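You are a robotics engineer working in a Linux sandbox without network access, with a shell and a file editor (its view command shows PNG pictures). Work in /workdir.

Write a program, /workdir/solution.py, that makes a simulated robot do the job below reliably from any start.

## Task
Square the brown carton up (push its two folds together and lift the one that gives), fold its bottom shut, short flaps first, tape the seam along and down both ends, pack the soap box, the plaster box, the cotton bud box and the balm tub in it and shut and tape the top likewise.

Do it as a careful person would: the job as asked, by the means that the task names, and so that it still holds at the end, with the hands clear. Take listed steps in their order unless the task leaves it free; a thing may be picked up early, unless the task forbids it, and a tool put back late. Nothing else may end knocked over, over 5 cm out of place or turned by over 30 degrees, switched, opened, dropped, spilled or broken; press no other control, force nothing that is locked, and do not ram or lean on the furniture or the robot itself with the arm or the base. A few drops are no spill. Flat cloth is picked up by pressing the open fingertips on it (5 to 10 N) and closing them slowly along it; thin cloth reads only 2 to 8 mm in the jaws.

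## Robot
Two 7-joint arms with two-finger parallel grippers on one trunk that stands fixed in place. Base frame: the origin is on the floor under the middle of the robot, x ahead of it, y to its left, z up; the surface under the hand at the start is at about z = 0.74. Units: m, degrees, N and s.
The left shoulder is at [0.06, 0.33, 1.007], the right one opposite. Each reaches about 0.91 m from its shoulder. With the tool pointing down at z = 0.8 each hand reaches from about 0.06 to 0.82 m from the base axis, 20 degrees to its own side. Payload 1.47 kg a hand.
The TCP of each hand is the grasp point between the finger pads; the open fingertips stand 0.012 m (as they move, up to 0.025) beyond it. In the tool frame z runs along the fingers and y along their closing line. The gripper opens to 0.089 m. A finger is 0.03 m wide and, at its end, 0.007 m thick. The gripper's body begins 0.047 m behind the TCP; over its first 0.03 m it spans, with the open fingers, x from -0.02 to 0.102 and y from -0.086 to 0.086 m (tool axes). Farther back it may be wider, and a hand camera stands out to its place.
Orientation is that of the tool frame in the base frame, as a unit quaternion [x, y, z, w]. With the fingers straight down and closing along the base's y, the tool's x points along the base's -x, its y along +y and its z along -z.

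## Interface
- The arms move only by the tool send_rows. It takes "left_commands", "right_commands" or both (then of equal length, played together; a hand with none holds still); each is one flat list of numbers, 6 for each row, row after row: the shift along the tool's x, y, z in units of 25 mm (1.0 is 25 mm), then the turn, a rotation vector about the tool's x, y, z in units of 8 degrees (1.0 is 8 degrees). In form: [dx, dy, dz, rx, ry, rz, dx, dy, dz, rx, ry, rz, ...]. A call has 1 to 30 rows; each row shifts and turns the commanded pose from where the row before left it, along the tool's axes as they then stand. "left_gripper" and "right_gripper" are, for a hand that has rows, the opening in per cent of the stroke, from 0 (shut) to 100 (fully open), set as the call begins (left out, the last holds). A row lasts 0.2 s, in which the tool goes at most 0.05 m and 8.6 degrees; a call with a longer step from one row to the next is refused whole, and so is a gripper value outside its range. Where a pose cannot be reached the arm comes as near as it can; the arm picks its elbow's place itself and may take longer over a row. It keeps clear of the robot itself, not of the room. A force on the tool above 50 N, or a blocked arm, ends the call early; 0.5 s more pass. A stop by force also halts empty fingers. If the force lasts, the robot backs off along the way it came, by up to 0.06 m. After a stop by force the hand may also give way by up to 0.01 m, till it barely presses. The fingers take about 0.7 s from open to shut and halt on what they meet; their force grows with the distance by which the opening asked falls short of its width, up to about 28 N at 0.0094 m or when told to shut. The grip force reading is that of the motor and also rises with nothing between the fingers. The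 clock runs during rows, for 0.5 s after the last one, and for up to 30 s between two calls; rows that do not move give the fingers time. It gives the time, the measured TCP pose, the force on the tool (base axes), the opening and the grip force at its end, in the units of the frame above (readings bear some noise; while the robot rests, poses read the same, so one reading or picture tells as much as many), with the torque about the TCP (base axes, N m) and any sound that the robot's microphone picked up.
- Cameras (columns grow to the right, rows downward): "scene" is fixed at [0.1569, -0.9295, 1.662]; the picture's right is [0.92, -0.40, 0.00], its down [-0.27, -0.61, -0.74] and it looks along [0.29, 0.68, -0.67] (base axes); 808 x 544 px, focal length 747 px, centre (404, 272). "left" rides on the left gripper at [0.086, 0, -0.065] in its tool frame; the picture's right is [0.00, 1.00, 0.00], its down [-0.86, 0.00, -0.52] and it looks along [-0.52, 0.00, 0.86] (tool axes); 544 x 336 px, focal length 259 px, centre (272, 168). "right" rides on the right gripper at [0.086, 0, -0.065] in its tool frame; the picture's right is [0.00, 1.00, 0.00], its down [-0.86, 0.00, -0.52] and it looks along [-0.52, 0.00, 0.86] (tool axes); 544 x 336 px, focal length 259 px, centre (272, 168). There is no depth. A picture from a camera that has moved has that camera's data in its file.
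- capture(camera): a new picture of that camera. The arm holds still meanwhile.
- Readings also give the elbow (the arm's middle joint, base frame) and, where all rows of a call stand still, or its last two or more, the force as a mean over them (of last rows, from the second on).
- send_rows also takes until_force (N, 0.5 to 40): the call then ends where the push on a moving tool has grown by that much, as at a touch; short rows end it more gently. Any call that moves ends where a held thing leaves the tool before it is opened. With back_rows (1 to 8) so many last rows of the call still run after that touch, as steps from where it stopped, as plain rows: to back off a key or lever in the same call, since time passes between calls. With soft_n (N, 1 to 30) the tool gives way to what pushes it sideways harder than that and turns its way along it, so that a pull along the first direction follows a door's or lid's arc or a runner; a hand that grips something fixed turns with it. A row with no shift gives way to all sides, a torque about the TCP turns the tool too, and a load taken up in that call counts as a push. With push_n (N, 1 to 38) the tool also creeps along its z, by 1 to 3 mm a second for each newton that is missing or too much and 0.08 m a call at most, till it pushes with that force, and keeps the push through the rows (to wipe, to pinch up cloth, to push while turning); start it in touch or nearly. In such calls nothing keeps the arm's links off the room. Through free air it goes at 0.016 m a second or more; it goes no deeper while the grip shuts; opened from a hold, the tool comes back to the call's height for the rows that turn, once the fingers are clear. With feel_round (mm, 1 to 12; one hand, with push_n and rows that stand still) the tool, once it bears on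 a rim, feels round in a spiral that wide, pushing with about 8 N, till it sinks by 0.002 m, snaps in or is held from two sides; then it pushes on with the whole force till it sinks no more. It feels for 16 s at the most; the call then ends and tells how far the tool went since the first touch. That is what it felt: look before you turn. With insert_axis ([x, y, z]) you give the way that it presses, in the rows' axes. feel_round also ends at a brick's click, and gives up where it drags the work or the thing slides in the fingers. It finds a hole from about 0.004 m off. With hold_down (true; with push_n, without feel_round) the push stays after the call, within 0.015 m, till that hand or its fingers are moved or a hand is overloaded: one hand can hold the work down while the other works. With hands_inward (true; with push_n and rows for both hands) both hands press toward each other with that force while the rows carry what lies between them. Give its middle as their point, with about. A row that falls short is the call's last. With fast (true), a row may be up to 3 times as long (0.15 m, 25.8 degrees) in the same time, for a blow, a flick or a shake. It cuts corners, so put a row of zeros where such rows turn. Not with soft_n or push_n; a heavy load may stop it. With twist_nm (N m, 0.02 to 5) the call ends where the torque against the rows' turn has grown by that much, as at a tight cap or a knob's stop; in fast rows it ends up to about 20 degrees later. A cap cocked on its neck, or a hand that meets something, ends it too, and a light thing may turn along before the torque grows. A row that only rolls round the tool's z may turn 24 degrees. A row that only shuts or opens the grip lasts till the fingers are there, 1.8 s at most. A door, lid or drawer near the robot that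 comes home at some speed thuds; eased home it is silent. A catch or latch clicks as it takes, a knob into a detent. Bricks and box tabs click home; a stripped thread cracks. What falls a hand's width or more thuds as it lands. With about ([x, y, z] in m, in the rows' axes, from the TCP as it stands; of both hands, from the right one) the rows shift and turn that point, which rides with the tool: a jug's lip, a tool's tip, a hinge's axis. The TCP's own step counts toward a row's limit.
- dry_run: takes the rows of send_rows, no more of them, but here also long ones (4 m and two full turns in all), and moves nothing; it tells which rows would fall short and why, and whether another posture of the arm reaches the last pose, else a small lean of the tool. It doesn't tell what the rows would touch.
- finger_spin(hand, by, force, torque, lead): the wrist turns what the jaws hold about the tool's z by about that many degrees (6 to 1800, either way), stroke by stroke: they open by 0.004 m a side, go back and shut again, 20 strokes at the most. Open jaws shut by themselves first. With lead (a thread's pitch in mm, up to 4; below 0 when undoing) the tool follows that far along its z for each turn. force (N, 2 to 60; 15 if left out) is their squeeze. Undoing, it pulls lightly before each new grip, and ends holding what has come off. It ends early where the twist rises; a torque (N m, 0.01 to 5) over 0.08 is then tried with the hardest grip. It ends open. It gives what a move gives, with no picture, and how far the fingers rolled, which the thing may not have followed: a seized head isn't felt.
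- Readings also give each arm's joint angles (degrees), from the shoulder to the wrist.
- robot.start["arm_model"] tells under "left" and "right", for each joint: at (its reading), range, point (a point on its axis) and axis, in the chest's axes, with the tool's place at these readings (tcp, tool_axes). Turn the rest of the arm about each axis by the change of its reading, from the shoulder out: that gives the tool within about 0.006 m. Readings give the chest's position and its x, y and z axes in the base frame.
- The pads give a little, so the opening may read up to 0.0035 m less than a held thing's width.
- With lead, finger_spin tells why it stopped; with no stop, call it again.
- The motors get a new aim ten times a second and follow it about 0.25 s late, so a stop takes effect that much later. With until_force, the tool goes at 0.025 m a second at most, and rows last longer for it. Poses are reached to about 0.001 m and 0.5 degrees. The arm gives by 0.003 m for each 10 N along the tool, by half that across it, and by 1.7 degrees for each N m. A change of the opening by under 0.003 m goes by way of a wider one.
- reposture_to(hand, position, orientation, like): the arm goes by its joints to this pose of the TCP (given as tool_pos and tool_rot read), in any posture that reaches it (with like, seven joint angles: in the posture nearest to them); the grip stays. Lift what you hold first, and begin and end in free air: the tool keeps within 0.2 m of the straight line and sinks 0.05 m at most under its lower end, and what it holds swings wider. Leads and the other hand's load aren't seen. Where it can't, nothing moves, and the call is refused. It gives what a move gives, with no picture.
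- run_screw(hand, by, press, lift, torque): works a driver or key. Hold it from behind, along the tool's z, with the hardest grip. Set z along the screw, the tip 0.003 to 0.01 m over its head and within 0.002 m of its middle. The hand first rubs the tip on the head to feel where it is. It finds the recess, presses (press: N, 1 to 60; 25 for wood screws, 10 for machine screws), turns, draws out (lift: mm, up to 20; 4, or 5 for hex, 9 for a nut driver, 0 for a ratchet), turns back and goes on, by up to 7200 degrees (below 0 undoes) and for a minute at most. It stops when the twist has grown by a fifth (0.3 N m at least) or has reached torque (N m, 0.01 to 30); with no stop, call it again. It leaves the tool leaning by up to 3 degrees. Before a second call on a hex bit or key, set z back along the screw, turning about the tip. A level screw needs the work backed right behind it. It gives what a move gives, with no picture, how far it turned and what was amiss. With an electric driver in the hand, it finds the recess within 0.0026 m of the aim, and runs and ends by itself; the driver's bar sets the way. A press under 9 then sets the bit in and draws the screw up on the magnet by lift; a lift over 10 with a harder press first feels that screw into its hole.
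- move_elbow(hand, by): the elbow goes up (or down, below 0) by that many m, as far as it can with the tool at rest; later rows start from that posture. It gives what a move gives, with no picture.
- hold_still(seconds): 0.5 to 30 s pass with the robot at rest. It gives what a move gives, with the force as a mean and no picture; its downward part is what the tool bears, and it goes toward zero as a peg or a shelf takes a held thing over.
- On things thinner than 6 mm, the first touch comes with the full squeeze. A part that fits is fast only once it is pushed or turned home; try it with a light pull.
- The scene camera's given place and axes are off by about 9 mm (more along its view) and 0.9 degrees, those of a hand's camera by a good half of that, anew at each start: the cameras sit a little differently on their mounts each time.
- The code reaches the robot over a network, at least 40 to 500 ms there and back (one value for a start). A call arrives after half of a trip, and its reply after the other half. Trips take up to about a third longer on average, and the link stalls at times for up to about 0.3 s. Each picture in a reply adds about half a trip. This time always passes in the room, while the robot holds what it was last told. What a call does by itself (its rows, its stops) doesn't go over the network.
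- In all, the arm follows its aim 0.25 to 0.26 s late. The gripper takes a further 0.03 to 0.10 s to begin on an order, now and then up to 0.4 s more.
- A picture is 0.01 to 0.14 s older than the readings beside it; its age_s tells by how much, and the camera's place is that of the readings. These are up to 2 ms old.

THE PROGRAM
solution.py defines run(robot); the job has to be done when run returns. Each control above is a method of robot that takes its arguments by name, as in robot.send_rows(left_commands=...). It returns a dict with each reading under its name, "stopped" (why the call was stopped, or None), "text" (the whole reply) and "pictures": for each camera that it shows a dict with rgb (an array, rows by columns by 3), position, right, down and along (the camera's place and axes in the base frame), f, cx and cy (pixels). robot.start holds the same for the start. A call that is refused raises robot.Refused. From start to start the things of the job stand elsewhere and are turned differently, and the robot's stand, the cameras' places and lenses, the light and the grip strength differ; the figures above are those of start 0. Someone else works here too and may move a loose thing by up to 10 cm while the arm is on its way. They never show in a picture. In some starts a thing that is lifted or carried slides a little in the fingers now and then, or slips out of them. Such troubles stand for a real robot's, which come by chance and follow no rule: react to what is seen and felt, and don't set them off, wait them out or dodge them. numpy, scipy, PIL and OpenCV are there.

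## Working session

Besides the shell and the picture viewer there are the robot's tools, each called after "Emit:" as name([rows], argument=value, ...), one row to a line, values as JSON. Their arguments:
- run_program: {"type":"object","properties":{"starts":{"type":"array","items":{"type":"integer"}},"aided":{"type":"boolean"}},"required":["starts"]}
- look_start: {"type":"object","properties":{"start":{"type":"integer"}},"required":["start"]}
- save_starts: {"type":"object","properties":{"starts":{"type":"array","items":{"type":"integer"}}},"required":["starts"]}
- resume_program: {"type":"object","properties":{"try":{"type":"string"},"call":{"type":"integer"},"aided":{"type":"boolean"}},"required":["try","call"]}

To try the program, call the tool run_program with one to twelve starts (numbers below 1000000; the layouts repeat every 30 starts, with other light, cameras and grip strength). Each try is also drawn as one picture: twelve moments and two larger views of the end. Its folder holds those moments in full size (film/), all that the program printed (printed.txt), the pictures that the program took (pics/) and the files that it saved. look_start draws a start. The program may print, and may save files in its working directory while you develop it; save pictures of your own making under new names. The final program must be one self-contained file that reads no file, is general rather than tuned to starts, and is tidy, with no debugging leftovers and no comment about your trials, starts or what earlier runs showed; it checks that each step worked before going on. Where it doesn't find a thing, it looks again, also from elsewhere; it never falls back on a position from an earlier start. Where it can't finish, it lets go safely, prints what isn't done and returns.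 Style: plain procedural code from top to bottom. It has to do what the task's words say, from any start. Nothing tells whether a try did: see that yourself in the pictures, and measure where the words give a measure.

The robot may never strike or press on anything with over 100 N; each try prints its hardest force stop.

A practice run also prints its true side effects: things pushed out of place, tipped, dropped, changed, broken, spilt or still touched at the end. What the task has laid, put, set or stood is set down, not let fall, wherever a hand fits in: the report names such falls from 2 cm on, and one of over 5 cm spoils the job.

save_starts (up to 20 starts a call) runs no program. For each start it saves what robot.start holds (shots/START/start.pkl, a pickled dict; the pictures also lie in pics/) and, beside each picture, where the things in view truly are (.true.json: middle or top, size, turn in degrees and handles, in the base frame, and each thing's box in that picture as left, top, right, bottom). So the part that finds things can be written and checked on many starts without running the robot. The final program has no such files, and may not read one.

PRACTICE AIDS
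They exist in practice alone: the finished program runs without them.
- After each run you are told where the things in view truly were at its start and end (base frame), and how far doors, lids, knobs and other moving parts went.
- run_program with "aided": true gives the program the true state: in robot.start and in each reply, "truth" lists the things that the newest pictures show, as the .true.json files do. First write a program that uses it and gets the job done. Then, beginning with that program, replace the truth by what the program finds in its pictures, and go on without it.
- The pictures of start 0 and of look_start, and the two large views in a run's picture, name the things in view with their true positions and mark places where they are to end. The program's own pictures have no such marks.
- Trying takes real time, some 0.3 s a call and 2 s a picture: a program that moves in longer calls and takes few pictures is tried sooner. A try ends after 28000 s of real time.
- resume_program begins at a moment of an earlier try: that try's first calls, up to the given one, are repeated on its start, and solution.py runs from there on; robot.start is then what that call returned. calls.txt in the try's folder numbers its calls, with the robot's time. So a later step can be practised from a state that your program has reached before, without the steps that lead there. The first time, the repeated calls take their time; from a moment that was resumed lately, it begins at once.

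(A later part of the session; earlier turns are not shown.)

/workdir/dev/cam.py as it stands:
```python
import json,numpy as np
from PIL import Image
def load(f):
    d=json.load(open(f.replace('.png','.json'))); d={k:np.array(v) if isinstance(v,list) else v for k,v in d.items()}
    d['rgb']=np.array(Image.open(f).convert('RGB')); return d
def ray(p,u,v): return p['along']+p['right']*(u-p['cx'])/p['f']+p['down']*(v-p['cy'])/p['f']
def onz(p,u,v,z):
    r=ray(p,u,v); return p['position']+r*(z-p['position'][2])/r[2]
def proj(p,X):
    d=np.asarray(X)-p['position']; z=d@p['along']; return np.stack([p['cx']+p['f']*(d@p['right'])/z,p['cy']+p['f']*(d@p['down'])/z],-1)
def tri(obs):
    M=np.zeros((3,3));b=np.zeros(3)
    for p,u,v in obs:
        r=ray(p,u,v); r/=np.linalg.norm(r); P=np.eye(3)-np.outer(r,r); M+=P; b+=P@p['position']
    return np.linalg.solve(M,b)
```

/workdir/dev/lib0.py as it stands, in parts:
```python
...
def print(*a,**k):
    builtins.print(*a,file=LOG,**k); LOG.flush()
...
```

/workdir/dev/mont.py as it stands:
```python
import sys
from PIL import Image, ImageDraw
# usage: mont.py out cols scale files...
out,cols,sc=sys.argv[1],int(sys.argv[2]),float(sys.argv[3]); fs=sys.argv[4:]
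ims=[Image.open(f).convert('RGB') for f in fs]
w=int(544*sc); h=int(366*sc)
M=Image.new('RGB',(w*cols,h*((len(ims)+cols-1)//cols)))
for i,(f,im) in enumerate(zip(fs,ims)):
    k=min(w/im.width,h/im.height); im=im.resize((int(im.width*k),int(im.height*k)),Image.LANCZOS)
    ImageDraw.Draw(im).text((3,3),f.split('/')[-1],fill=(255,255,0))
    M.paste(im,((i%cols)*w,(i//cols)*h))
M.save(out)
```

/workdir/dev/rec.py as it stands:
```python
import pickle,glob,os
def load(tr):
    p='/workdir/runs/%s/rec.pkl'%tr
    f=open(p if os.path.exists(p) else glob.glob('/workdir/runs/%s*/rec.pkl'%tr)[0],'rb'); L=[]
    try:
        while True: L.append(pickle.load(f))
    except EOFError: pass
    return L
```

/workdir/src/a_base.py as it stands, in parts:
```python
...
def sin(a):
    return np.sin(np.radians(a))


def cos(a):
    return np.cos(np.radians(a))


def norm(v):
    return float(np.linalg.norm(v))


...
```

```bash
cd /workdir
for s in 31 40 33 56 50 54 57; do echo -n "$s: "; grep -n 'snap' runs/049_start$s/log.txt | sed -e 's/^\([0-9]*\):\(#[0-9]*\).*<\(.*\)>.*/\1\2<\3>/' | tr '\n' ' '; echo; done; n=$(grep -n 'snap' runs/049_start31/log.txt | sed -n 2p | cut -d: -f1); sed -n "$((n-74)),$((n+12))p" runs/049_start31/log.txt | sed -e 's/tape_seam>roll:[0-9]* //; s/ w[0-9]*//g' | awk '/^#/{printf "\n%s",$0;next}{gsub(/^ +/," ");printf "%s",$0}' | cut -c1-190
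```

```text
31: 214#168<snap> 450#393<snap, rip> 531#436<snap, rip> 533#437<snap, rip> 538#440<snap> 
40: 209#163<snap> 451#393<snap, rip> 528#434<snap> 
33: 214#168<snap> 452#395<rip, snap, rip> 529#436<snap, rip> 533#438<snap> 
56: 213#164<snap> 452#392<snap, rip> 531#434<snap, rip> 535#436<snap> 
50: 216#168<snap> 452#393<rip, snap, rip> 533#436<snap, rip> 537#438<snap> 
54: 203#160<snap> 441#387<rip, snap, rip> 518#429<snap> 
57: 210#164<snap> 446#389<rip, snap, rip> 527#432<snap, rip> 531#434<snap> 

#328 approach_carton>swing:252 t593 L[415,78,1000] F[-1,-0,-0] q26,-13,4,128,16,59,111
#329 approach_carton>swing:252 t595 R[403,-295,992] F[-0,0,1] q-12,-15,-6,134,37,83,-75
#330 approach_carton>swing:252 t596 R[401,-282,988] F[0,0,-0] q-7,-18,-4,134,30,78,-21
#331 approach_carton>swing:252 t598 R[404,-267,991] F[0,-0,-0] q-2,-21,-2,136,23,73,34
#332 approach_carton>swing:252 t600 R[409,-250,1000] F[-0,1,-0] q3,-25,1,137,16,68,89
#333 fold_short_flaps>approach_carton:319 t602 L[415,78,984] F[-0,0,0] R[408,-250,983] F[0,0,-1]
#334 approach_carton>see_carton:290 PIC left
#335 approach_carton>see_carton:290 PIC right
#336 shut_and_tape>fold_short_flaps:454 t604 L[404,76,913] F[-0,1,-0] R[408,-243,914] F[0,0,-0]
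#337 shut_and_tape>fold_short_flaps:455 t605 L[405,50,913] F[-1,0,0] R[408,-217,913] F[1,-0,-0] B[407,-83,792] y1 W88 up s0,1 l-1,-2
#338 shut_and_tape>fold_short_flaps:456 t611 L[406,-19,828] F[2,-3,1] R[407,-149,827] F[1,2,1] B[407,-83,792] y1 W88 up s137,137 lnan,-2
#339 fold_short_flaps>wait:243 t641 L[406,-18,827] F[1,-3,1] R[407,-150,826] F[1,2,0] B[406,-84,792] y0 W88 up s139,138 lnan,-1 bal[384,-37,764] y-7 t0
#340 shut_and_tape>fold_short_flaps:458 t645 L[406,2,887] F[0,0,-0] R[407,-170,887] F[-0,0,1] B[406,-84,792] y0 W88 up s84,84 l-1,-1
#341 shut_and_tape>fold_short_flaps:459 t646 L[406,11,968] F[0,-0,-1] R[407,-179,968] F[-0,-0,-0]
#342 fold_short_flaps>approach_carton:319 t648 L[405,81,983] F[-0,0,-0] R[408,-248,982] F[0,1,-1]
#343 approach_carton>see_carton:290 PIC left
#344 approach_carton>see_carton:290 PIC right
#345 fold_long_flaps>rise:264 t649 L[405,81,999] F[0,0,0] R[408,-248,999] F[0,-0,0]
#346 fold_long_flaps>swing:252 t650 R[510,-222,1016] F[0,0,-1] q5,-10,-3,125,31,60,75
#347 fold_long_flaps>swing:252 t652 L[367,55,1002] F[-1,-0,-1] q45,-26,2,142,-19,46,95
#348 fold_long_flaps>swing:252 t653 L[281,-16,1022] F[0,-0,-1] q66,-36,0,154,-55,34,78
#349 fold_long_flaps>approach_carton:319 t655 L[281,-137,981] F[0,-0,-0] R[510,-172,986] F[1,0,-0] B[405,-84,792] y0 W88 up s84,84 l-1,-1
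#350 approach_carton>see_carton:290 PIC left
#351 approach_carton>see_carton:290 PIC right
#352 shut_and_tape>fold_long_flaps:498 t657 L[280,-135,912] F[2,0,-0] R[508,-173,917] F[-1,0,0]
#353 shut_and_tape>fold_long_flaps:499 t658 L[299,-136,912] F[-2,-1,0] R[490,-174,917] F[4,-0,1] B[404,-84,792] y-1 W88 up s84,84 l3,2 soa[450,-129,762] y178 t0 pla[377,-130,760] y179 t0
#354 shut_and_tape>fold_long_flaps:500 t662 L[378,-136,873] F[-2,-1,4] R[429,-174,873] F[2,0,5] B[408,-85,792] y-3 W89 up s90,90 l90,90 soa[455,-134,762] y176 t0 pla[383,-130,760] y175 t0 bu
#355 shut_and_tape>fold_long_flaps:503 t663 L[385,-126,878] F[-1,-2,2] R[428,-174,873] F[2,-1,4] B[409,-85,792] y-3 W89 up s90,90 l90,85
#356 shut_and_tape>fold_long_flaps:503 t664 L[390,-118,877] F[-2,-1,4] R[428,-174,873] F[3,-1,5]
#357 shut_and_tape>fold_long_flaps:503 t665 L[396,-109,876] F[-1,-2,3] R[428,-173,873] F[1,1,4] B[409,-85,792] y-3 W89 up s90,90 l90,84
#358 shut_and_tape>fold_long_flaps:504 t667 L[399,-112,869] F[-6,6,16] R[428,-173,873] F[2,-1,4] B[409,-85,792] y-3 W89 up s90,90 l90,90
#359 shut_and_tape>fold_long_flaps:505 t668 L[400,-112,869] F[-5,4,15] R[426,-173,889] F[0,0,0] B[410,-86,792] y-3 W89 up s90,90 l90,90
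#360 shut_and_tape>fold_long_flaps:506 t670 L[400,-112,869] F[-5,4,16] R[426,-263,980] F[0,-0,-0]
#361 fold_long_flaps>see_carton:290 PIC right
#362 take_gun>swing:252 t672 L[400,-113,869] F[-4,4,15] R[435,-362,1002] F[-1,-0,1] q-11,-33,-4,148,25,49,16
#363 take_gun>swing:252 t674 L[401,-113,869] F[-5,5,16] R[418,-458,1030] F[-1,0,-0] q-27,-40,1,152,21,42,-38
#364 take_gun>grip:239 t676 L[401,-113,869] F[-4,4,16] R[418,-458,1029] F[1,1,0]
#365 take_gun>see_gun:295 PIC right
#366 shut_and_tape>take_gun:527 t678 L[401,-113,869] F[-4,3,15] R[411,-455,948] F[-1,0,0]
#367 shut_and_tape>take_gun:528 t679 L[401,-113,869] F[-5,3,16] R[410,-456,858] F[0,-1,0]
#368 take_gun>see_gun:295 PIC right
#369 shut_and_tape>take_gun:533 t680 L[401,-113,869] F[-5,4,16] R[410,-456,817] F[-0,-0,0] B[409,-86,792] y-3 W89 up s90,90 l90,90
#370 shut_and_tape>take_gun:534 t682 L[401,-113,869] F[-5,3,15] R[411,-455,788] F[0,-0,-0]
#371 shut_and_tape>take_gun:536 t684 L[401,-113,869] F[-5,3,16] R[411,-455,787] F[-2,0,-0]
#372 shut_and_tape>take_gun:540 t691 L[401,-113,869] F[-4,3,15] R[558,-489,994] F[0,-0,-4] tap[621,-487,882] y-14 t62
#373 take_gun>grip:239 t693 L[401,-113,869] F[-4,3,14] R[558,-489,994] F[-1,-0,-4]
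#374 shut_and_tape>take_gun:542 t695 L[401,-113,869] F[-5,3,16] R[557,-490,1054] F[0,0,-4] tap[621,-488,943] y-14 t62
#375 shut_and_tape>take_gun:543 t698 L[401,-113,869] F[-3,3,15] R[466,-416,1081] F[-0,-0,-5] tap[456,-399,954] y-174 t95
#376 take_gun>wait:243 t700 L[401,-113,869] F[-4,2,15] R[466,-416,1081] F[0,0,-5]
#377 take_gun>see_held_gun:300 PIC right
#378 shut_and_tape>tape_seam:617 t703 L[401,-113,869] F[-4,3,15] R[462,-426,1072] F[1,0,-5] B[410,-86,792] y-3 W89 up s90,90 l90,90 tap[469,-318,1002] y87 t90
#379 shut_and_tape>tape_seam:617 t704 L[401,-113,869] F[-4,2,15] R[478,-300,1084] F[0,-1,-4] tap[484,-195,1010] y87 t90
#380 shut_and_tape>tape_seam:617 t707 L[401,-113,869] F[-3,3,14] R[492,-79,1107] F[-0,0,-3] tap[499,15,1020] y87 t90
#381 shut_and_tape>tape_seam:617 t708 L[401,-113,869] F[-3,2,14] R[416,20,1090] F[0,0,-4] tap[421,76,975] y87 t90
#382 shut_and_tape>tape_seam:617 t710 L[402,-113,869] F[-3,2,15] R[421,75,1051] F[-0,1,-4] soa[457,-136,762] y176 t0 tap[423,101,925] y93 t90
#383 tape_seam>see_held_gun:300 PIC right
#384 shut_and_tape>tape_seam:619 t711 L[402,-113,869] F[-4,2,14] R[420,76,1050] F[0,-0,-4] b86 s-149 h-65 v1 f0.3 a79
#385 t713 L[402,-113,869] F[-4,3,15] R[419,49,1051] F[1,2,-5] b86 s-127 h-65 v-0 f1.8 a-18
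#386 t715 L[402,-113,869] F[-4,2,14] R[419,47,1051] F[1,3,-3] b86 s-125 h-65 v1 f2.4 a37
#387 t716 L[402,-113,869] F[-4,2,15] R[419,45,1051] F[-0,3,-4] B[411,-86,792] y-4 W89 up s90,90 l90,90 b86 s-124 h-65 v1 f2.4 a5
#388 t718 L[402,-113,869] F[-3,2,14] R[419,44,1051] F[0,4,-4] b86 s-124 h-65 v1 f3.3 a4
#389 t719 L[402,-113,869] F[-3,2,16] R[418,42,1051] F[0,4,-4] b86 s-123 h-65 v1 f3.7 a8
#390 t721 L[402,-113,869] F[-3,2,15] R[418,41,1052] F[1,4,-4] B[410,-87,792] y-3 W89 up s90,90 l90,90 <rip> b86 s-123 h-64 v1 f4.0 a14
#391 t722 L[402,-113,869] F[-2,1,14] R[418,39,1052] F[1,4,-4] b86 s-122 h-64 v0 f4.4 a8
#392 t723 L[402,-113,869] F[-1,0,15] R[418,38,1052] F[-0,5,-4] b86 s-122 h-64 v0 f4.8 a11
#393 t725 L[402,-113,869] F[-2,1,14] R[418,37,1068] F[0,5,-5] pla[385,-132,760] y175 t0 bal[390,-38,764] y-12 t0 <snap, rip> b86 s-121 h-48 v1 f4.9 a-1
#394 t727 L[402,-113,869] F[-2,1,14] R[418,37,1083] F[0,5,-5] <rip> b86 s-121 h-33 v1 f4.6 a-1
#395 t729 L[402,-113,869] F[-2,-1,14] R[417,36,1098] F[-0,4,-4] B[411,-87,792] y-3 W89 up s90,90 l90,90 <rip> b86 s-121 h-17 v0 f4.9 a1
#396 t731 L[402,-113,869] F[-2,0,14] R[416,36,1113] F[2,5,-4] B[410,-88,792] y-3 W89 up s90,90 l90,90 b86 s-120 h-3 v-1 f4.6 a8
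#397 t732 L[402,-113,869] F[-1,1,14] R[416,34,1119] F[-1,4,0] <rip> b86 s-117 h4 v-0 f6.3 a51
#398 t734 L[402,-113,869] F[-2,0,13] R[416,34,1121] F[1,3,0] b86 s-113 h5 v-0 f5.5 a61
#399 t735 L[402,-114,869] F[-2,-0,14] R[416,35,1121] F[1,3,-2]
```

```bash
cd /workdir; cat > dev/lg.sh <<'E'
#!/bin/bash
# lg.sh try from to [width]: compact log
awk -v a=$2 -v b=$3 '/^#/{n=substr($1,2)+0} n>=a&&n<=b' /workdir/runs/$1/log.txt | sed -e 's/tape_seam>roll:[0-9]* //; s/shut_and_tape>//; s/ s90,90 l90,90//; s/-0,/0,/g; s/,-0\]/,0]/g' | awk '/^#/{printf "\n%s",$0;next}{gsub(/^ +/," ");printf "%s",$0}' | cut -c1-${4:-200}; echo
E
dev/lg.sh 049_start31 426 442 | sed -e 's/ w[0-9]*//g; s/L\[[0-9,-]*\] F\[[0-9,-]*\]//'; dev/lg.sh 049_start31 160 170 | sed -e 's/ w[0-9]*//g; s/L\[[0-9,-]*\] F\[[0-9,-]*\]//'; ls runs/049_start31/pics | tail -n 8
```

```text
#426 t788  R[392,-398,1041] F[0,-3,-1] b38 s120 h5 v1 f4.6 a116
#427 t790  R[392,-406,1036] F[0,1,-4] b38 s127 h0 v-1 f0.4 a59
#428 t792  R[392,-408,1025] F[0,0,-3] b38 s130 h-10 v-0 f0.9 a102
#429 t793  R[392,-402,1031] F[0,-1,-4] b38 s124 h-5 v-1 f1.0 a129
#430 t795  R[393,-397,1038] F[-1,-3,-4] b38 s123 h-2 v1 f3.5 a176
#431 t796  R[392,-395,1040] F[-1,-4,-4] <rip> b38 s122 h-1 v1 f3.9 a178
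#432 t798  R[392,-393,1042] F[0,-4,-5] b38 s121 h1 v1 f4.0 a180
#433 t800  R[392,-392,1030] F[0,-4,-4] b38 s119 h-10 v0 f4.4 a173
#434 t801  R[392,-391,1019] F[0,-5,-4] <rip> b38 s119 h-22 v2 f5.3 a170
#435 t803  R[391,-390,1009] F[1,-5,-4] <rip> b38 s118 h-32 v0 f5.0 a172
#436 t804  R[391,-390,997] F[0,-5,-4] <snap, rip> b38 s117 h-44 v-0 f4.9 a173
#437 t806  R[392,-374,1011] F[0,-4,-4] <snap, rip> b42 s114 h-41 v-1 f4.0 a172
#438 t808  R[391,-378,1008] F[0,-3,-4] b42 s117 h-44 v-2 f2.7 a175
#439 tape_seam:656 t810  R[390,-406,1007] F[0,0,-4] tap[397,-303,930] y87 t90
#440 tape_seam:657 t812  R[392,-393,1093] F[0,1,-4] tap[397,-314,990] y87 t90 <snap>
#441 tape_seam>see_held_gun:300 PIC right
#442 tape_seam:659 t814  R[393,-392,1093] F[0,0,-4] STOP row 5 (left hand): the held thing left the tool; the comman


#160 t313  R[354,-431,1106] F[-2,-4,-4] B[410,-134,866] y-10 W87 bo <rip> b38 s125 h-3 v0 f3.9 a175
#161 t314  R[354,-429,1108] F[0,-4,-6] b38 s124 h-2 v1 f3.6 a191
#162 t316  R[354,-428,1108] F[-1,-5,-4] b38 s123 h-1 v1 f4.9 a173
#163 t318  R[353,-428,1097] F[0,-4,-4] b38 s123 h-12 v0 f4.7 a174
#164 t319  R[353,-427,1085] F[-1,-4,-4] <rip> b38 s122 h-25 v0 f4.9 a174
#165 t321  R[353,-427,1074] F[0,-4,-4] <rip> b38 s122 h-35 v0 f4.5 a174
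#166 t322  R[353,-426,1063] F[-1,-5,-4] b38 s121 h-47 v0 f5.1 a170
#167 t324  R[356,-410,1076] F[-1,-5,-3] b42 s118 h-45 v-1 f5.5 a163
#168 t326  R[359,-394,1090] F[-1,-3,-5] <snap> b46 s116 h-43 v-1 f3.8 a197
#169 t328  R[358,-400,1085] F[-1,-3,-3] b46 s119 h-45 v-0 f3.6 a153
#170 tape_seam:656 t330  R[353,-428,1084] F[0,1,-5] tap[372,-336,1008] y79 t90

488_right.json
488_right.png
501_right.json
501_right.png
509_left.json
509_left.png
510_right.json
510_right.png
```

View /workdir/runs/049_start31/film.png

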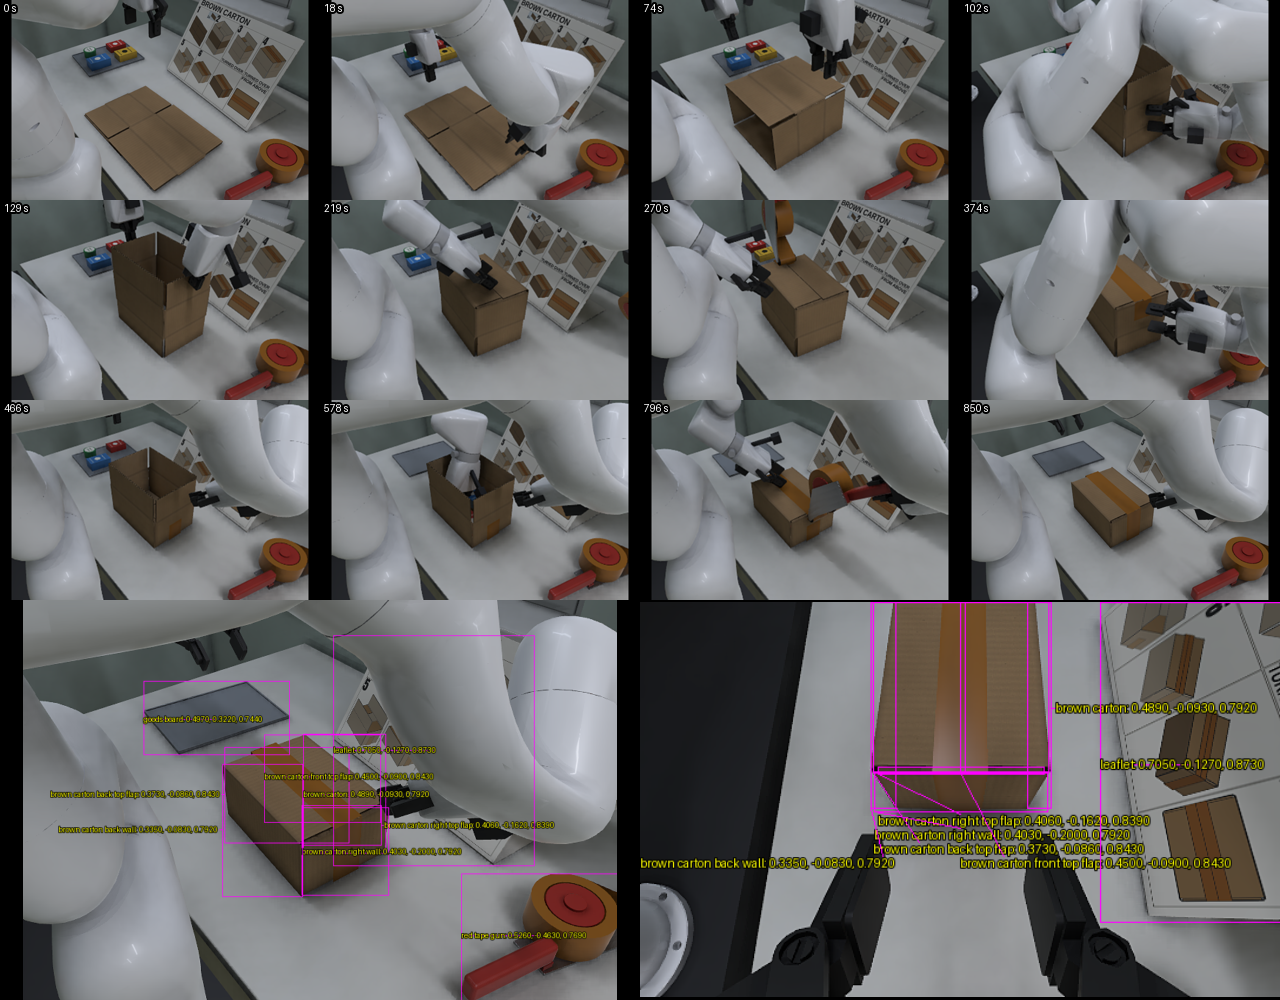

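```bash
cd /workdir; python - <<'E'
from PIL import Image
import glob
ims=[]
for s in (31,54):
    d='runs/049_start%d/'%s
    f=sorted(glob.glob(d+'film/*.png')); a=Image.open(f[-1]).convert('RGB'); b=Image.open(f[8]).convert('RGB')
    w,h=a.size
    P=sorted(glob.glob(d+'pics/*.png'))
    row=[b.crop((int(w*.3),int(h*.3),int(w*.7),int(h*.85))),a.crop((int(w*.3),int(h*.3),int(w*.7),int(h*.85))),Image.open(P[-2]).crop((150,60,400,230)),Image.open(P[-1]).crop((150,60,400,230))]
    ims.append([r.convert('RGB').resize((330,290),Image.LANCZOS) for r in row])
M=Image.new('RGB',(1320,580))
for j,r in enumerate(ims):
    for i,im in enumerate(r): M.paste(im.point(lambda x:min(255,int(x*1.5))),(330*i,290*j))
M.save('tmp/m.png'); print(a.size)
E
```

```text
(640, 400)
```

View /workdir/tmp/m.png

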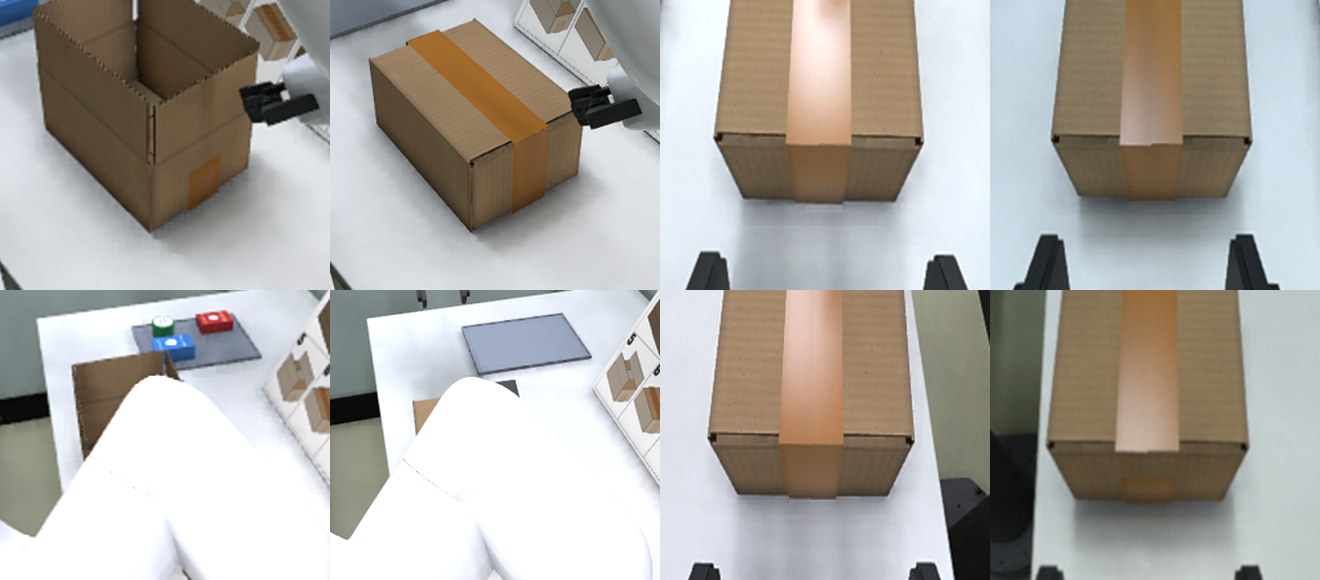

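```bash
cd /workdir; dev/lg.sh 049_start54 412 432 | sed -e 's/ w[0-9]*//g; s/L\[[0-9,-]*\] F\[[0-9,-]*\]//'; dev/lg.sh 049_start40 422 437 | sed -e 's/ w[0-9]*//g; s/L\[[0-9,-]*\] F\[[0-9,-]*\]//'; cat > dev/ends.py <<'E'
# ends.py run: the last two hand pictures of the carton's ends, after each taping
import sys,glob; sys.path.insert(0,'/workdir/dev')
from rec import load
from PIL import Image, ImageDraw
import numpy as np
rows=[]
for d in sorted(glob.glob('/workdir/runs/%s*'%sys.argv[1])):
    L=load(d.split('/')[-1]); P=[e[2]['pictures'][e[1]['camera']]['rgb'] for e in L[1:] if e[0]=='capture' and any(f[0]=='shut_and_tape' for f in e[3]) and not any(f[0].startswith(('fold','take','tape','return')) for f in e[3])]
    if P: rows.append((d.split('start')[-1],P[-4:]))
M=Image.new('RGB',(8*160,((len(rows)+1)//2)*130))
for j,(n,P) in enumerate(rows):
    for i,p in enumerate(P):
        p=p[20:240,137:407].astype(float); im=Image.fromarray(np.clip(p*230/np.percentile(p,90),0,255).astype(np.uint8)).resize((160,130),Image.LANCZOS); ImageDraw.Draw(im).text((2,2),n+'.%d'%i,fill=(0,0,255)); M.paste(im,((j%2*4+i)*160,j//2*130))
M.save('/workdir/tmp/m.png')
E
python dev/ends.py 049
```

```text
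#412 tape_seam:639 t785  R[395,-386,1041] F[0,-1,3]
#413 tape_seam:640 t788  B[414,-86,792] y-3 W90 up b38 s103 h10 v0 f6.1 a84
#414 t789 R[395,-388,1041] F[0,1,-1] STOP row 4 (left hand): the held thing left the tool; the comman
#415 t791 
#416 t792  R[396,-389,1040] F[-1,0,2] b38 s106 h10 v0 f6.7 a86
#417 t793  R[396,-391,1042] F[0,1,2] b38 s109 h10 v1 f5.3 a82
#418 t795  R[394,-396,1042] F[-1,-3,1] b38 s119 h5 v1 f5.5 a117
#419 t796  R[394,-402,1038] F[0,0,-5] b38 s127 h-2 v0 f0.5 a-52
#420 t798  R[393,-405,1026] F[-1,0,-4] b38 s130 h-13 v-1 f0.2 a-32
#421 t800  R[394,-399,1031] F[-1,-2,-4] b38 s123 h-7 v0 f1.1 a162
#422 t802  R[394,-394,1035] F[0,-4,-3] b38 s121 h-5 v0 f3.8 a167
#423 t803  R[393,-392,1038] F[0,-2,-3] pla[386,-133,760] y174 t0 b38 s118 h-3 v-0 f2.9 a185
#424 t805  R[395,-389,1040] F[0,-2,-4] b38 s116 h-1 v1 f2.7 a191
#425 t806  R[395,-387,1029] F[0,-4,-3] b38 s114 h-12 v1 f3.9 a173
#426 t808  R[394,-386,1019] F[-1,-3,-2] b38 s113 h-22 v-0 f3.9 a172
#427 t810  R[395,-384,1009] F[-1,-3,-3] b38 s111 h-32 v1 f3.5 a179
#428 t811  R[395,-382,997] F[0,-3,-4] b38 s109 h-44 v1 f3.2 a189
#429 t813  R[395,-365,1010] F[-1,-3,-4] <snap> b42 s106 h-43 v-1 f3.1 a176
#430 t815  R[395,-368,1007] F[0,-3,-4] b42 s108 h-46 v-0 f2.4 a182
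#431 tape_seam:656 t816  R[394,-398,1007] F[0,0,-4] tap[400,-297,927] y87 t90
#432 tape_seam:657 t818  R[395,-393,1093] F[0,0,-5] tap[401,-315,988] y87 t90


#422 t848  R[401,-389,1036] F[1,0,1] b38 s109 h10 v0 f5.2 a87
#423 t849  R[401,-395,1036] F[0,-3,1] b38 s119 h7 v1 f5.1 a120
#424 t851  R[401,-401,1030] F[0,0,-4] b38 s127 h-1 v0 f0.2 a263
#425 t853  R[400,-404,1019] F[0,0,-5] b38 s130 h-12 v-0 f1.0 a-55
#426 t854  R[400,-398,1021] F[1,-1,-4] b38 s125 h-10 v-0 f0.4 a155
#427 t856  R[401,-394,1028] F[-1,-4,-4] b38 s124 h-7 v1 f3.2 a180
#428 t858  R[400,-392,1029] F[0,-3,-4] b38 s122 h-6 v1 f3.0 a191
#429 t859  R[400,-389,1031] F[0,-4,-3] b38 s120 h-4 v0 f4.0 a172
#430 t861  R[400,-388,1020] F[0,-4,-4] b38 s119 h-15 v0 f3.7 a180
#431 t863  R[400,-386,1008] F[-1,-4,-4] pla[383,-136,760] y-4 t0 b38 s117 h-27 v1 f3.6 a184
#432 t865  R[400,-384,998] F[0,-4,-3] B[410,-91,792] y-1 W90 up b38 s115 h-38 v0 f4.3 a173
#433 t866  R[399,-383,987] F[0,-3,-3] b38 s113 h-48 v-0 f3.6 a178
#434 t869  R[400,-366,1000] F[0,-3,-4] <snap> b42 s111 h-48 v-0 f3.3 a192
#435 t870  R[400,-371,996] F[1,-3,-4] b42 s114 h-50 v-1 f2.9 a172
#436 tape_seam:656 t873  R[398,-400,994] F[0,0,-5] tap[399,-304,922] y88 t90
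#437 tape_seam:657 t875  R[400,-392,1086] F[1,0,-4] tap[400,-319,989] y88 t90
```

View /workdir/tmp/m.png

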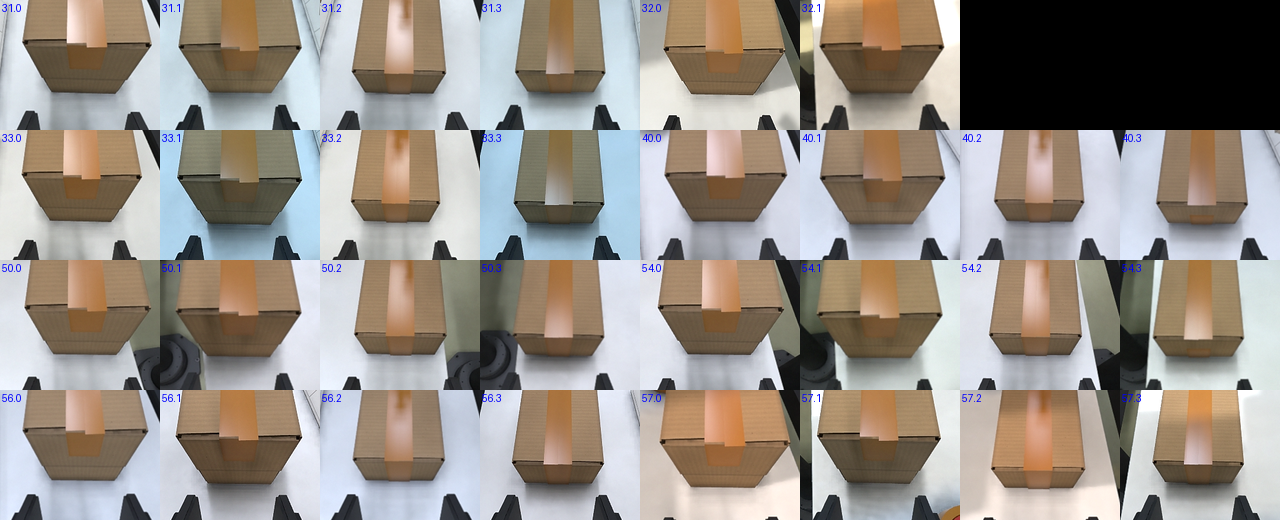

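```bash
cd /workdir; dev/lg.sh 049_start54 409 428 | sed -e 's/ w[0-9]*//g; s/R\[[0-9,-]*\] F\[[0-9,-]*\]//'; dev/lg.sh 049_start40 417 426 | sed -e 's/ w[0-9]*//g; s/R\[[0-9,-]*\] F\[[0-9,-]*\]//';  dev/lg.sh 049_start31 420 436 | sed -e 's/ w[0-9]*//g; s/R\[[0-9,-]*\] F\[[0-9,-]*\]//' | awk 'NR%2'; for s in 53 34 32; do echo == $s; grep '^#' runs/049_start$s/log.txt | tail -n 7 | sed -e 's/L\[[0-9,-]*\] F\[[0-9,-]*\] w[0-9]*//; s/shut_and_tape>//; s/ s90,90 l90,90//' | cut -c1-190; done
```

```text
#409 t780  <rip> b39 s82 h10 v-1 f6.2 a90
#410 t782  <rip> b38 s103 h10 v-0 f6.6 a89
#411 tape_seam:638 t783 L[290,-17,889] F[0,0,0]  B[413,-86,792] y-3 W90 up tap[402,-273,980] y87 t90
#412 tape_seam:639 t785 L[410,-23,888] F[1,0,1] 
#413 tape_seam:640 t788 L[410,-24,869] F[-5,5,18] B[414,-86,792] y-3 W90 up b38 s103 h10 v0 f6.1 a84
#414 t789  STOP row 4 (left hand): the held thing left the tool; the comman
#415 t791 L[412,-26,869] F[-4,4,13]
#416 t792 L[412,-26,869] F[-2,2,14]  b38 s106 h10 v0 f6.7 a86
#417 t793 L[412,-26,869] F[-3,3,13]  b38 s109 h10 v1 f5.3 a82
#418 t795 L[412,-26,869] F[-3,2,13]  b38 s119 h5 v1 f5.5 a117
#419 t796 L[412,-26,869] F[-4,2,13]  b38 s127 h-2 v0 f0.5 a-52
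#420 t798 L[412,-26,869] F[-3,3,14]  b38 s130 h-13 v-1 f0.2 a-32
#421 t800 L[412,-26,869] F[-2,2,14]  b38 s123 h-7 v0 f1.1 a162
#422 t802 L[412,-26,869] F[-4,2,13]  b38 s121 h-5 v0 f3.8 a167
#423 t803 L[412,-26,869] F[-4,2,14]  pla[386,-133,760] y174 t0 b38 s118 h-3 v-0 f2.9 a185
#424 t805 L[412,-26,869] F[-4,3,14]  b38 s116 h-1 v1 f2.7 a191
#425 t806 L[412,-26,869] F[-2,1,13]  b38 s114 h-12 v1 f3.9 a173
#426 t808 L[412,-26,869] F[-2,2,14]  b38 s113 h-22 v-0 f3.9 a172
#427 t810 L[412,-26,869] F[-3,2,14]  b38 s111 h-32 v1 f3.5 a179
#428 t811 L[412,-26,869] F[-3,2,14]  b38 s109 h-44 v1 f3.2 a189


#417 tape_seam:638 t839 L[284,-24,890] F[0,-1,0]  B[409,-91,792] y-1 W90 up tap[402,-273,979] y88 t90
#418 tape_seam:639 t841 L[404,-26,890] F[0,0,0] 
#419 tape_seam:640 t843 L[403,-28,869] F[-5,4,15]  soa[455,-140,762] y-3 t0 b38 s98 h10 v1 f6.9 a83
#420 t844 L[403,-28,869] F[-6,4,16]  b38 s102 h10 v-0 f4.4 a80
#421 t846 L[403,-28,869] F[-5,3,15]  b38 s105 h10 v0 f5.8 a85
#422 t848 L[403,-28,869] F[-5,3,17]  b38 s109 h10 v0 f5.2 a87
#423 t849 L[404,-28,869] F[-4,3,15]  b38 s119 h7 v1 f5.1 a120
#424 t851 L[404,-28,869] F[-4,3,15]  b38 s127 h-1 v0 f0.2 a263
#425 t853 L[404,-28,869] F[-5,4,16]  b38 s130 h-12 v-0 f1.0 a-55
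#426 t854 L[404,-28,869] F[-5,4,16]  b38 s125 h-10 v-0 f0.4 a155


#421 t781 L[410,-24,869] F[-4,3,16]  B[412,-87,792] y-3 W89 up <rip> b38 s97 h11 v0 f5.2 a86
#423 t784 L[410,-24,869] F[-4,4,16]  B[412,-87,792] y-3 W90 up b38 s103 h10 v-1 f5.6 a83
#425 t787 L[410,-24,869] F[-4,4,15]  b38 s112 h10 v0 f5.3 a96
#427 t790 L[410,-24,869] F[-4,4,16]  b38 s127 h0 v-1 f0.4 a59
#429 t793 L[410,-24,869] F[-4,4,15]  b38 s124 h-5 v-1 f1.0 a129
#431 t796 L[410,-24,869] F[-3,4,16]  <rip> b38 s122 h-1 v1 f3.9 a178
#433 t800 L[410,-24,869] F[-4,4,16]  b38 s119 h-10 v0 f4.4 a173
#435 t803 L[410,-24,869] F[-3,2,16]  <rip> b38 s118 h-32 v0 f5.0 a172

== 53
#104 take_gun:543 t212  R[542,-416,1079] F[-0,-0,-4] w22 tap[523,-400,962] y-175 t98
#105 take_gun>wait:243 t214  R[542,-416,1080] F[-0,0,-3] w22
#106 take_gun>see_held_gun:300 PIC right
#107 tape_seam:617 t217  R[503,-468,1139] F[-0,-0,-4] w22 tap[517,-368,1075] y80 t90
#108 tape_seam:617 t219  R[532,-343,1152] F[-0,-0,-3] w22 tap[547,-246,1083] y80 t90
#109 tape_seam:617 t221  R[571,-127,1172] F[-1,-1,-3] w22 tap[584,-39,1091] y81 t90
#110 tape_seam:617 t223  R[507,-22,1157] F[0,-1,1] w0 <thud>
== 34
#103 take_gun:534 t215  R[533,-510,787] F[-0,0,1] w56
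#104 take_gun:536 t217  R[533,-509,787] F[0,2,-0] w22
#105 take_gun:540 t223  R[680,-478,993] F[0,-0,-4] w22 tap[724,-451,883] y11 t63
#106 take_gun>grip:239 t225  R[680,-478,993] F[1,-0,-3] w22
#107 take_gun:542 t227  R[680,-476,1054] F[0,-0,-5] w22 tap[723,-449,944] y12 t63
#108 take_gun:543 t229  R[572,-427,1074] F[0,-1,0] w0 B[484,-130,866] y-10 W88 bo s90,90 l87,87 STOP row 10 (right hand): the held thing left the tool; the comm
#109 take_gun:543 t230  B[485,-130,866] y-9 W88 bo
== 32
#373 take_gun>see_held_gun:300 PIC right
#374 tape_seam:617 t808  R[469,-428,1072] F[0,0,-4] w22 tap[473,-319,999] y88 t90
#375 tape_seam:617 t810  R[484,-302,1083] F[0,-0,-4] w22 tap[488,-195,1007] y88 t90
#376 tape_seam:617 t813  R[492,-83,1106] F[-1,-0,-4] w22 B[409,-90,792] y-2 W90 up
#377 tape_seam:617 t815  R[415,16,1090] F[0,1,-4] w22 B[410,-90,792] y-2 W90 up
#378 tape_seam:617 t817  R[415,73,1052] F[0,0,-4] w22
#379 tape_seam>see_held_gun:300 PIC right
```

```bash
cd /workdir; python - <<'E'
import sys,glob; sys.path.insert(0,'dev')
from rec import load
import numpy as np
for d in sorted(glob.glob('runs/04[679]*')):
    L=load(d.split('/')[-1]); R=[(e[2]['right_width'],e[2]['right_gripper_force'],np.linalg.norm(e[2]['right_moment']),i) for i,e in enumerate(L) if i and e[0]=='send_rows' and isinstance(e[2],dict) and any(f[0]=='roll' for f in e[3])]
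    g=[e[2]['right_gripper_force'] for e in L[1:] if e[0]=='hold_still' and any(f[0]=='take_gun' for f in e[3])]
    if R: R=np.array(R); print(d[5:],'grip %.1f'%R[:,1].mean(),'w max %.1f'%(R[:,0].max()*1e3),'M max %.2f'%R[:,2].max())
    elif g: print(d[5:],'grip',g)
L=load('049_start54')
for i in range(421,430): r=L[i][2]; print(i,r['right_width'],r['right_moment'],r['right_gripper_force'])
E
python dev/mont.py tmp/m.png 3 0.8 $(ls runs/049_start53/film/*.png | tail -n 1) $(ls runs/049_start34/film/*.png | tail -n 1) $(ls runs/049_start32/pics/*.png | tail -n 1)
```

```text
046_start0 grip 27.5 w max 22.9 M max 1.49
047_start2 grip 24.7 w max 24.9 M max 1.37
047_start27 grip [27.8]
047_start9 grip 27.4 w max 23.1 M max 1.51
049_start31 grip 27.5 w max 23.6 M max 1.49
049_start32 grip 27.5 w max 23.4 M max 1.41
049_start33 grip 27.7 w max 22.8 M max 1.48
049_start40 grip 22.7 w max 26.0 M max 1.21
049_start50 grip 27.5 w max 23.8 M max 1.42
049_start53 grip [27.8]
049_start54 grip 22.8 w max 25.5 M max 1.24
049_start56 grip 27.6 w max 23.5 M max 1.43
049_start57 grip 27.6 w max 24.0 M max 1.40
421 0.0221 [-0.67, 0.01, -0.08] 23.1
422 0.0224 [-1.09, 0.01, -0.06] 23.2
423 0.0228 [-1.15, 0.0, -0.06] 22.9
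424 0.0232 [-1.13, 0.1, -0.03] 23.0
425 0.0241 [-1.2, 0.1, -0.04] 23.3
426 0.0241 [-1.18, 0.09, -0.05] 23.0
427 0.0242 [-1.19, 0.07, -0.01] 23.0
428 0.0246 [-1.24, 0.07, -0.07] 22.6
429 0.0252 [-1.1, 0.08, -0.06] 22.9
```

View /workdir/tmp/m.png

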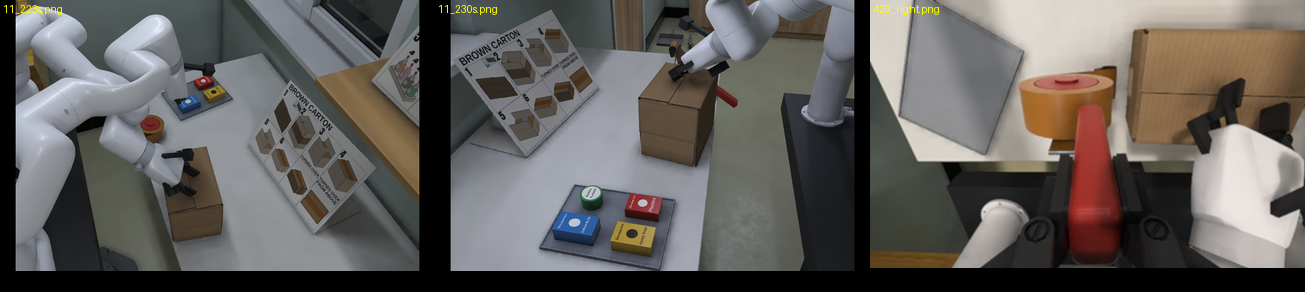

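```bash
cd /workdir
python - <<'E'
import sys; sys.path.insert(0,'dev')
from rec import load
import numpy as np, cv2
from cam import proj
out=[]
L=load('049_start31')
for i,e in enumerate(L):
    if i and e[0]=='capture' and e[3][-1][0]=='see_gun':
        g=[t for t in e[2]['truth'] if t['name']=='red tape gun']
        if not g: continue
        g=g[0]; p={k:np.array(v) for k,v in e[2]['pictures'][e[1]['camera']].items()}
        a=np.radians(g['yaw']); R=np.array([[np.cos(a),-np.sin(a),0],[np.sin(a),np.cos(a),0],[0,0,1]])
        xs,ys=np.meshgrid(np.arange(-.17,.18,.0006),np.arange(.09,-.09,-.0006))
        uv=proj(p,np.stack([xs,ys,0*xs-.027],-1)@R.T+g['centre']).astype(np.float32)
        im=cv2.remap(p['rgb'],uv[...,0],uv[...,1],cv2.INTER_CUBIC); im=np.clip(im*(230/np.percentile(im,80)),0,255).astype(np.uint8)
        for x in np.arange(-.15,.16,.05): cv2.line(im,(int((x+.17)/.0006),0),(int((x+.17)/.0006),8),(0,0,255),1)
        for y in (-.05,0,.05): cv2.line(im,(575,int((.09-y)/.0006)),(583,int((.09-y)/.0006)),(0,0,255),1)
        out.append(im); print(i,p['position'])
from PIL import Image
f=Image.open(sorted(__import__('glob').glob('runs/049_start31/film/*.png'))[10]).convert('RGB').crop((300,110,560,244)).resize(out[0].shape[1::-1],Image.LANCZOS)
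out=out[:3]+[np.clip(np.array(f)*1.6,0,255).astype(np.uint8)]
Image.fromarray(np.vstack([np.hstack(out[:2]),np.hstack(out[2:4])])).save('tmp/m.png')
E
```

```text
98 [ 0.4961 -0.4538  0.9225]
101 [ 0.4949 -0.4736  0.9228]
183 [ 0.494  -0.4735  0.9221]
454 [ 0.4946 -0.4737  0.9219]
```

View /workdir/tmp/m.png

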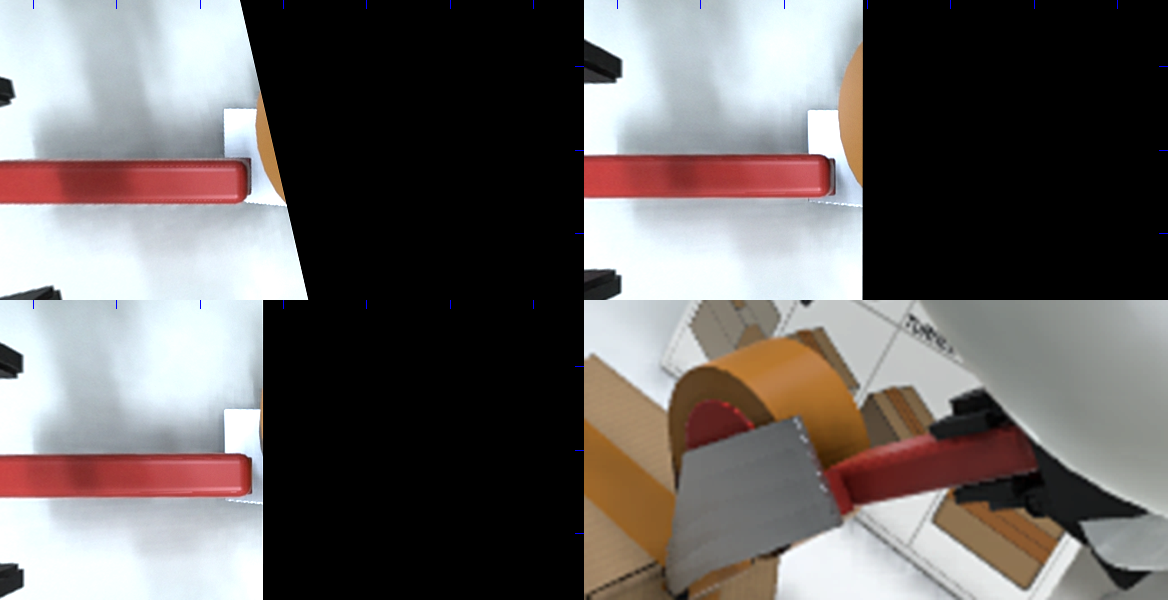

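```bash
cd /workdir; python - <<'E'
import sys,glob; sys.path.insert(0,'dev')
from rec import load
import numpy as np
for d in sorted(glob.glob('runs/04[679]*')):
    L=load(d.split('/')[-1]); last={}; out=[]
    for i,e in enumerate(L):
        r=e if i==0 else e[2]
        if not isinstance(r,dict): continue
        fn=[] if i==0 else [f[0] for f in e[3]]
        for t in r.get('truth',[]):
            n=t['name']
            if n.startswith('brown carton ') : continue
            c=np.array(t['centre']); o=last.get(n)
            if o is not None and np.linalg.norm(c-o[0])>.012 and abs(c[2]-o[0][2])<.003 and c[2]<.775 or (o is not None and n=='leaflet' and np.linalg.norm(c-o[0])>.003):
                out.append((n,o[1],i,fn[-2:],np.round((c-o[0])*1000)[:2].tolist()))
            last[n]=(c,i)
    out=[o for o in out if not(o[0]=='brown carton' and 'square_up' in o[3])]
    print(d[5:],[o for o in out if 'pack' not in o[3] and 'fold_long_flaps' not in o[3]][:4], 'F0=%.0f'%max(e[2]['left_gripper_force'] for e in L[1:40] if e[0]=='send_rows'), np.round(L[0]['left_tool_pos'],2),np.round(L[0]['right_tool_pos'],2))
E
```

```text
046_start0 [] F0=20 [0.46 0.33 1.04] [ 0.46 -0.03  0.98]
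046_start5 [] F0=23 [0.36 0.29 1.09] [ 0.38 -0.11  1.08]
047_start1 [] F0=23 [0.43 0.29 1.04] [ 0.45 -0.11  1.03]
047_start10 [] F0=21 [0.4  0.48 1.08] [0.51 0.01 0.99]
047_start2 [] F0=20 [0.43 0.34 1.08] [ 0.38 -0.09  1.07]
047_start20 [] F0=20 [0.39 0.25 1.05] [ 0.54 -0.15  0.98]
047_start22 [] F0=21 [0.37 0.35 1.08] [ 0.45 -0.1   1.05]
047_start23 [] F0=23 [0.51 0.42 1.04] [ 0.46 -0.07  1.02]
047_start27 [] F0=23 [0.48 0.44 1.  ] [0.49 0.02 1.05]
047_start9 [] F0=23 [0.41 0.22 1.08] [ 0.45 -0.12  0.99]
049_start31 [] F0=23 [0.37 0.27 1.08] [ 0.38 -0.1   1.07]
049_start32 [] F0=23 [0.37 0.28 1.08] [ 0.53 -0.06  1.03]
049_start33 [] F0=23 [0.45 0.29 1.02] [ 0.45 -0.12  1.05]
049_start34 [] F0=22 [0.39 0.26 1.08] [ 0.44 -0.13  0.99]
049_start39 [] F0=23 [0.38 0.27 1.08] [ 0.46 -0.06  1.01]
049_start40 [] F0=17 [0.45 0.45 1.06] [0.46 0.04 1.  ]
049_start50 [] F0=23 [0.39 0.25 1.08] [ 0.46 -0.06  1.  ]
049_start52 [] F0=23 [0.39 0.25 1.06] [ 0.46 -0.03  1.  ]
049_start53 [] F0=23 [0.45 0.32 1.05] [ 0.49 -0.06  1.03]
049_start54 [] F0=19 [0.38 0.26 1.06] [ 0.46 -0.07  1.04]
049_start56 [] F0=20 [0.38 0.27 1.08] [ 0.46 -0.06  0.99]
049_start57 [] F0=18 [0.49 0.42 0.99] [ 0.54 -0.03  0.99]
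```

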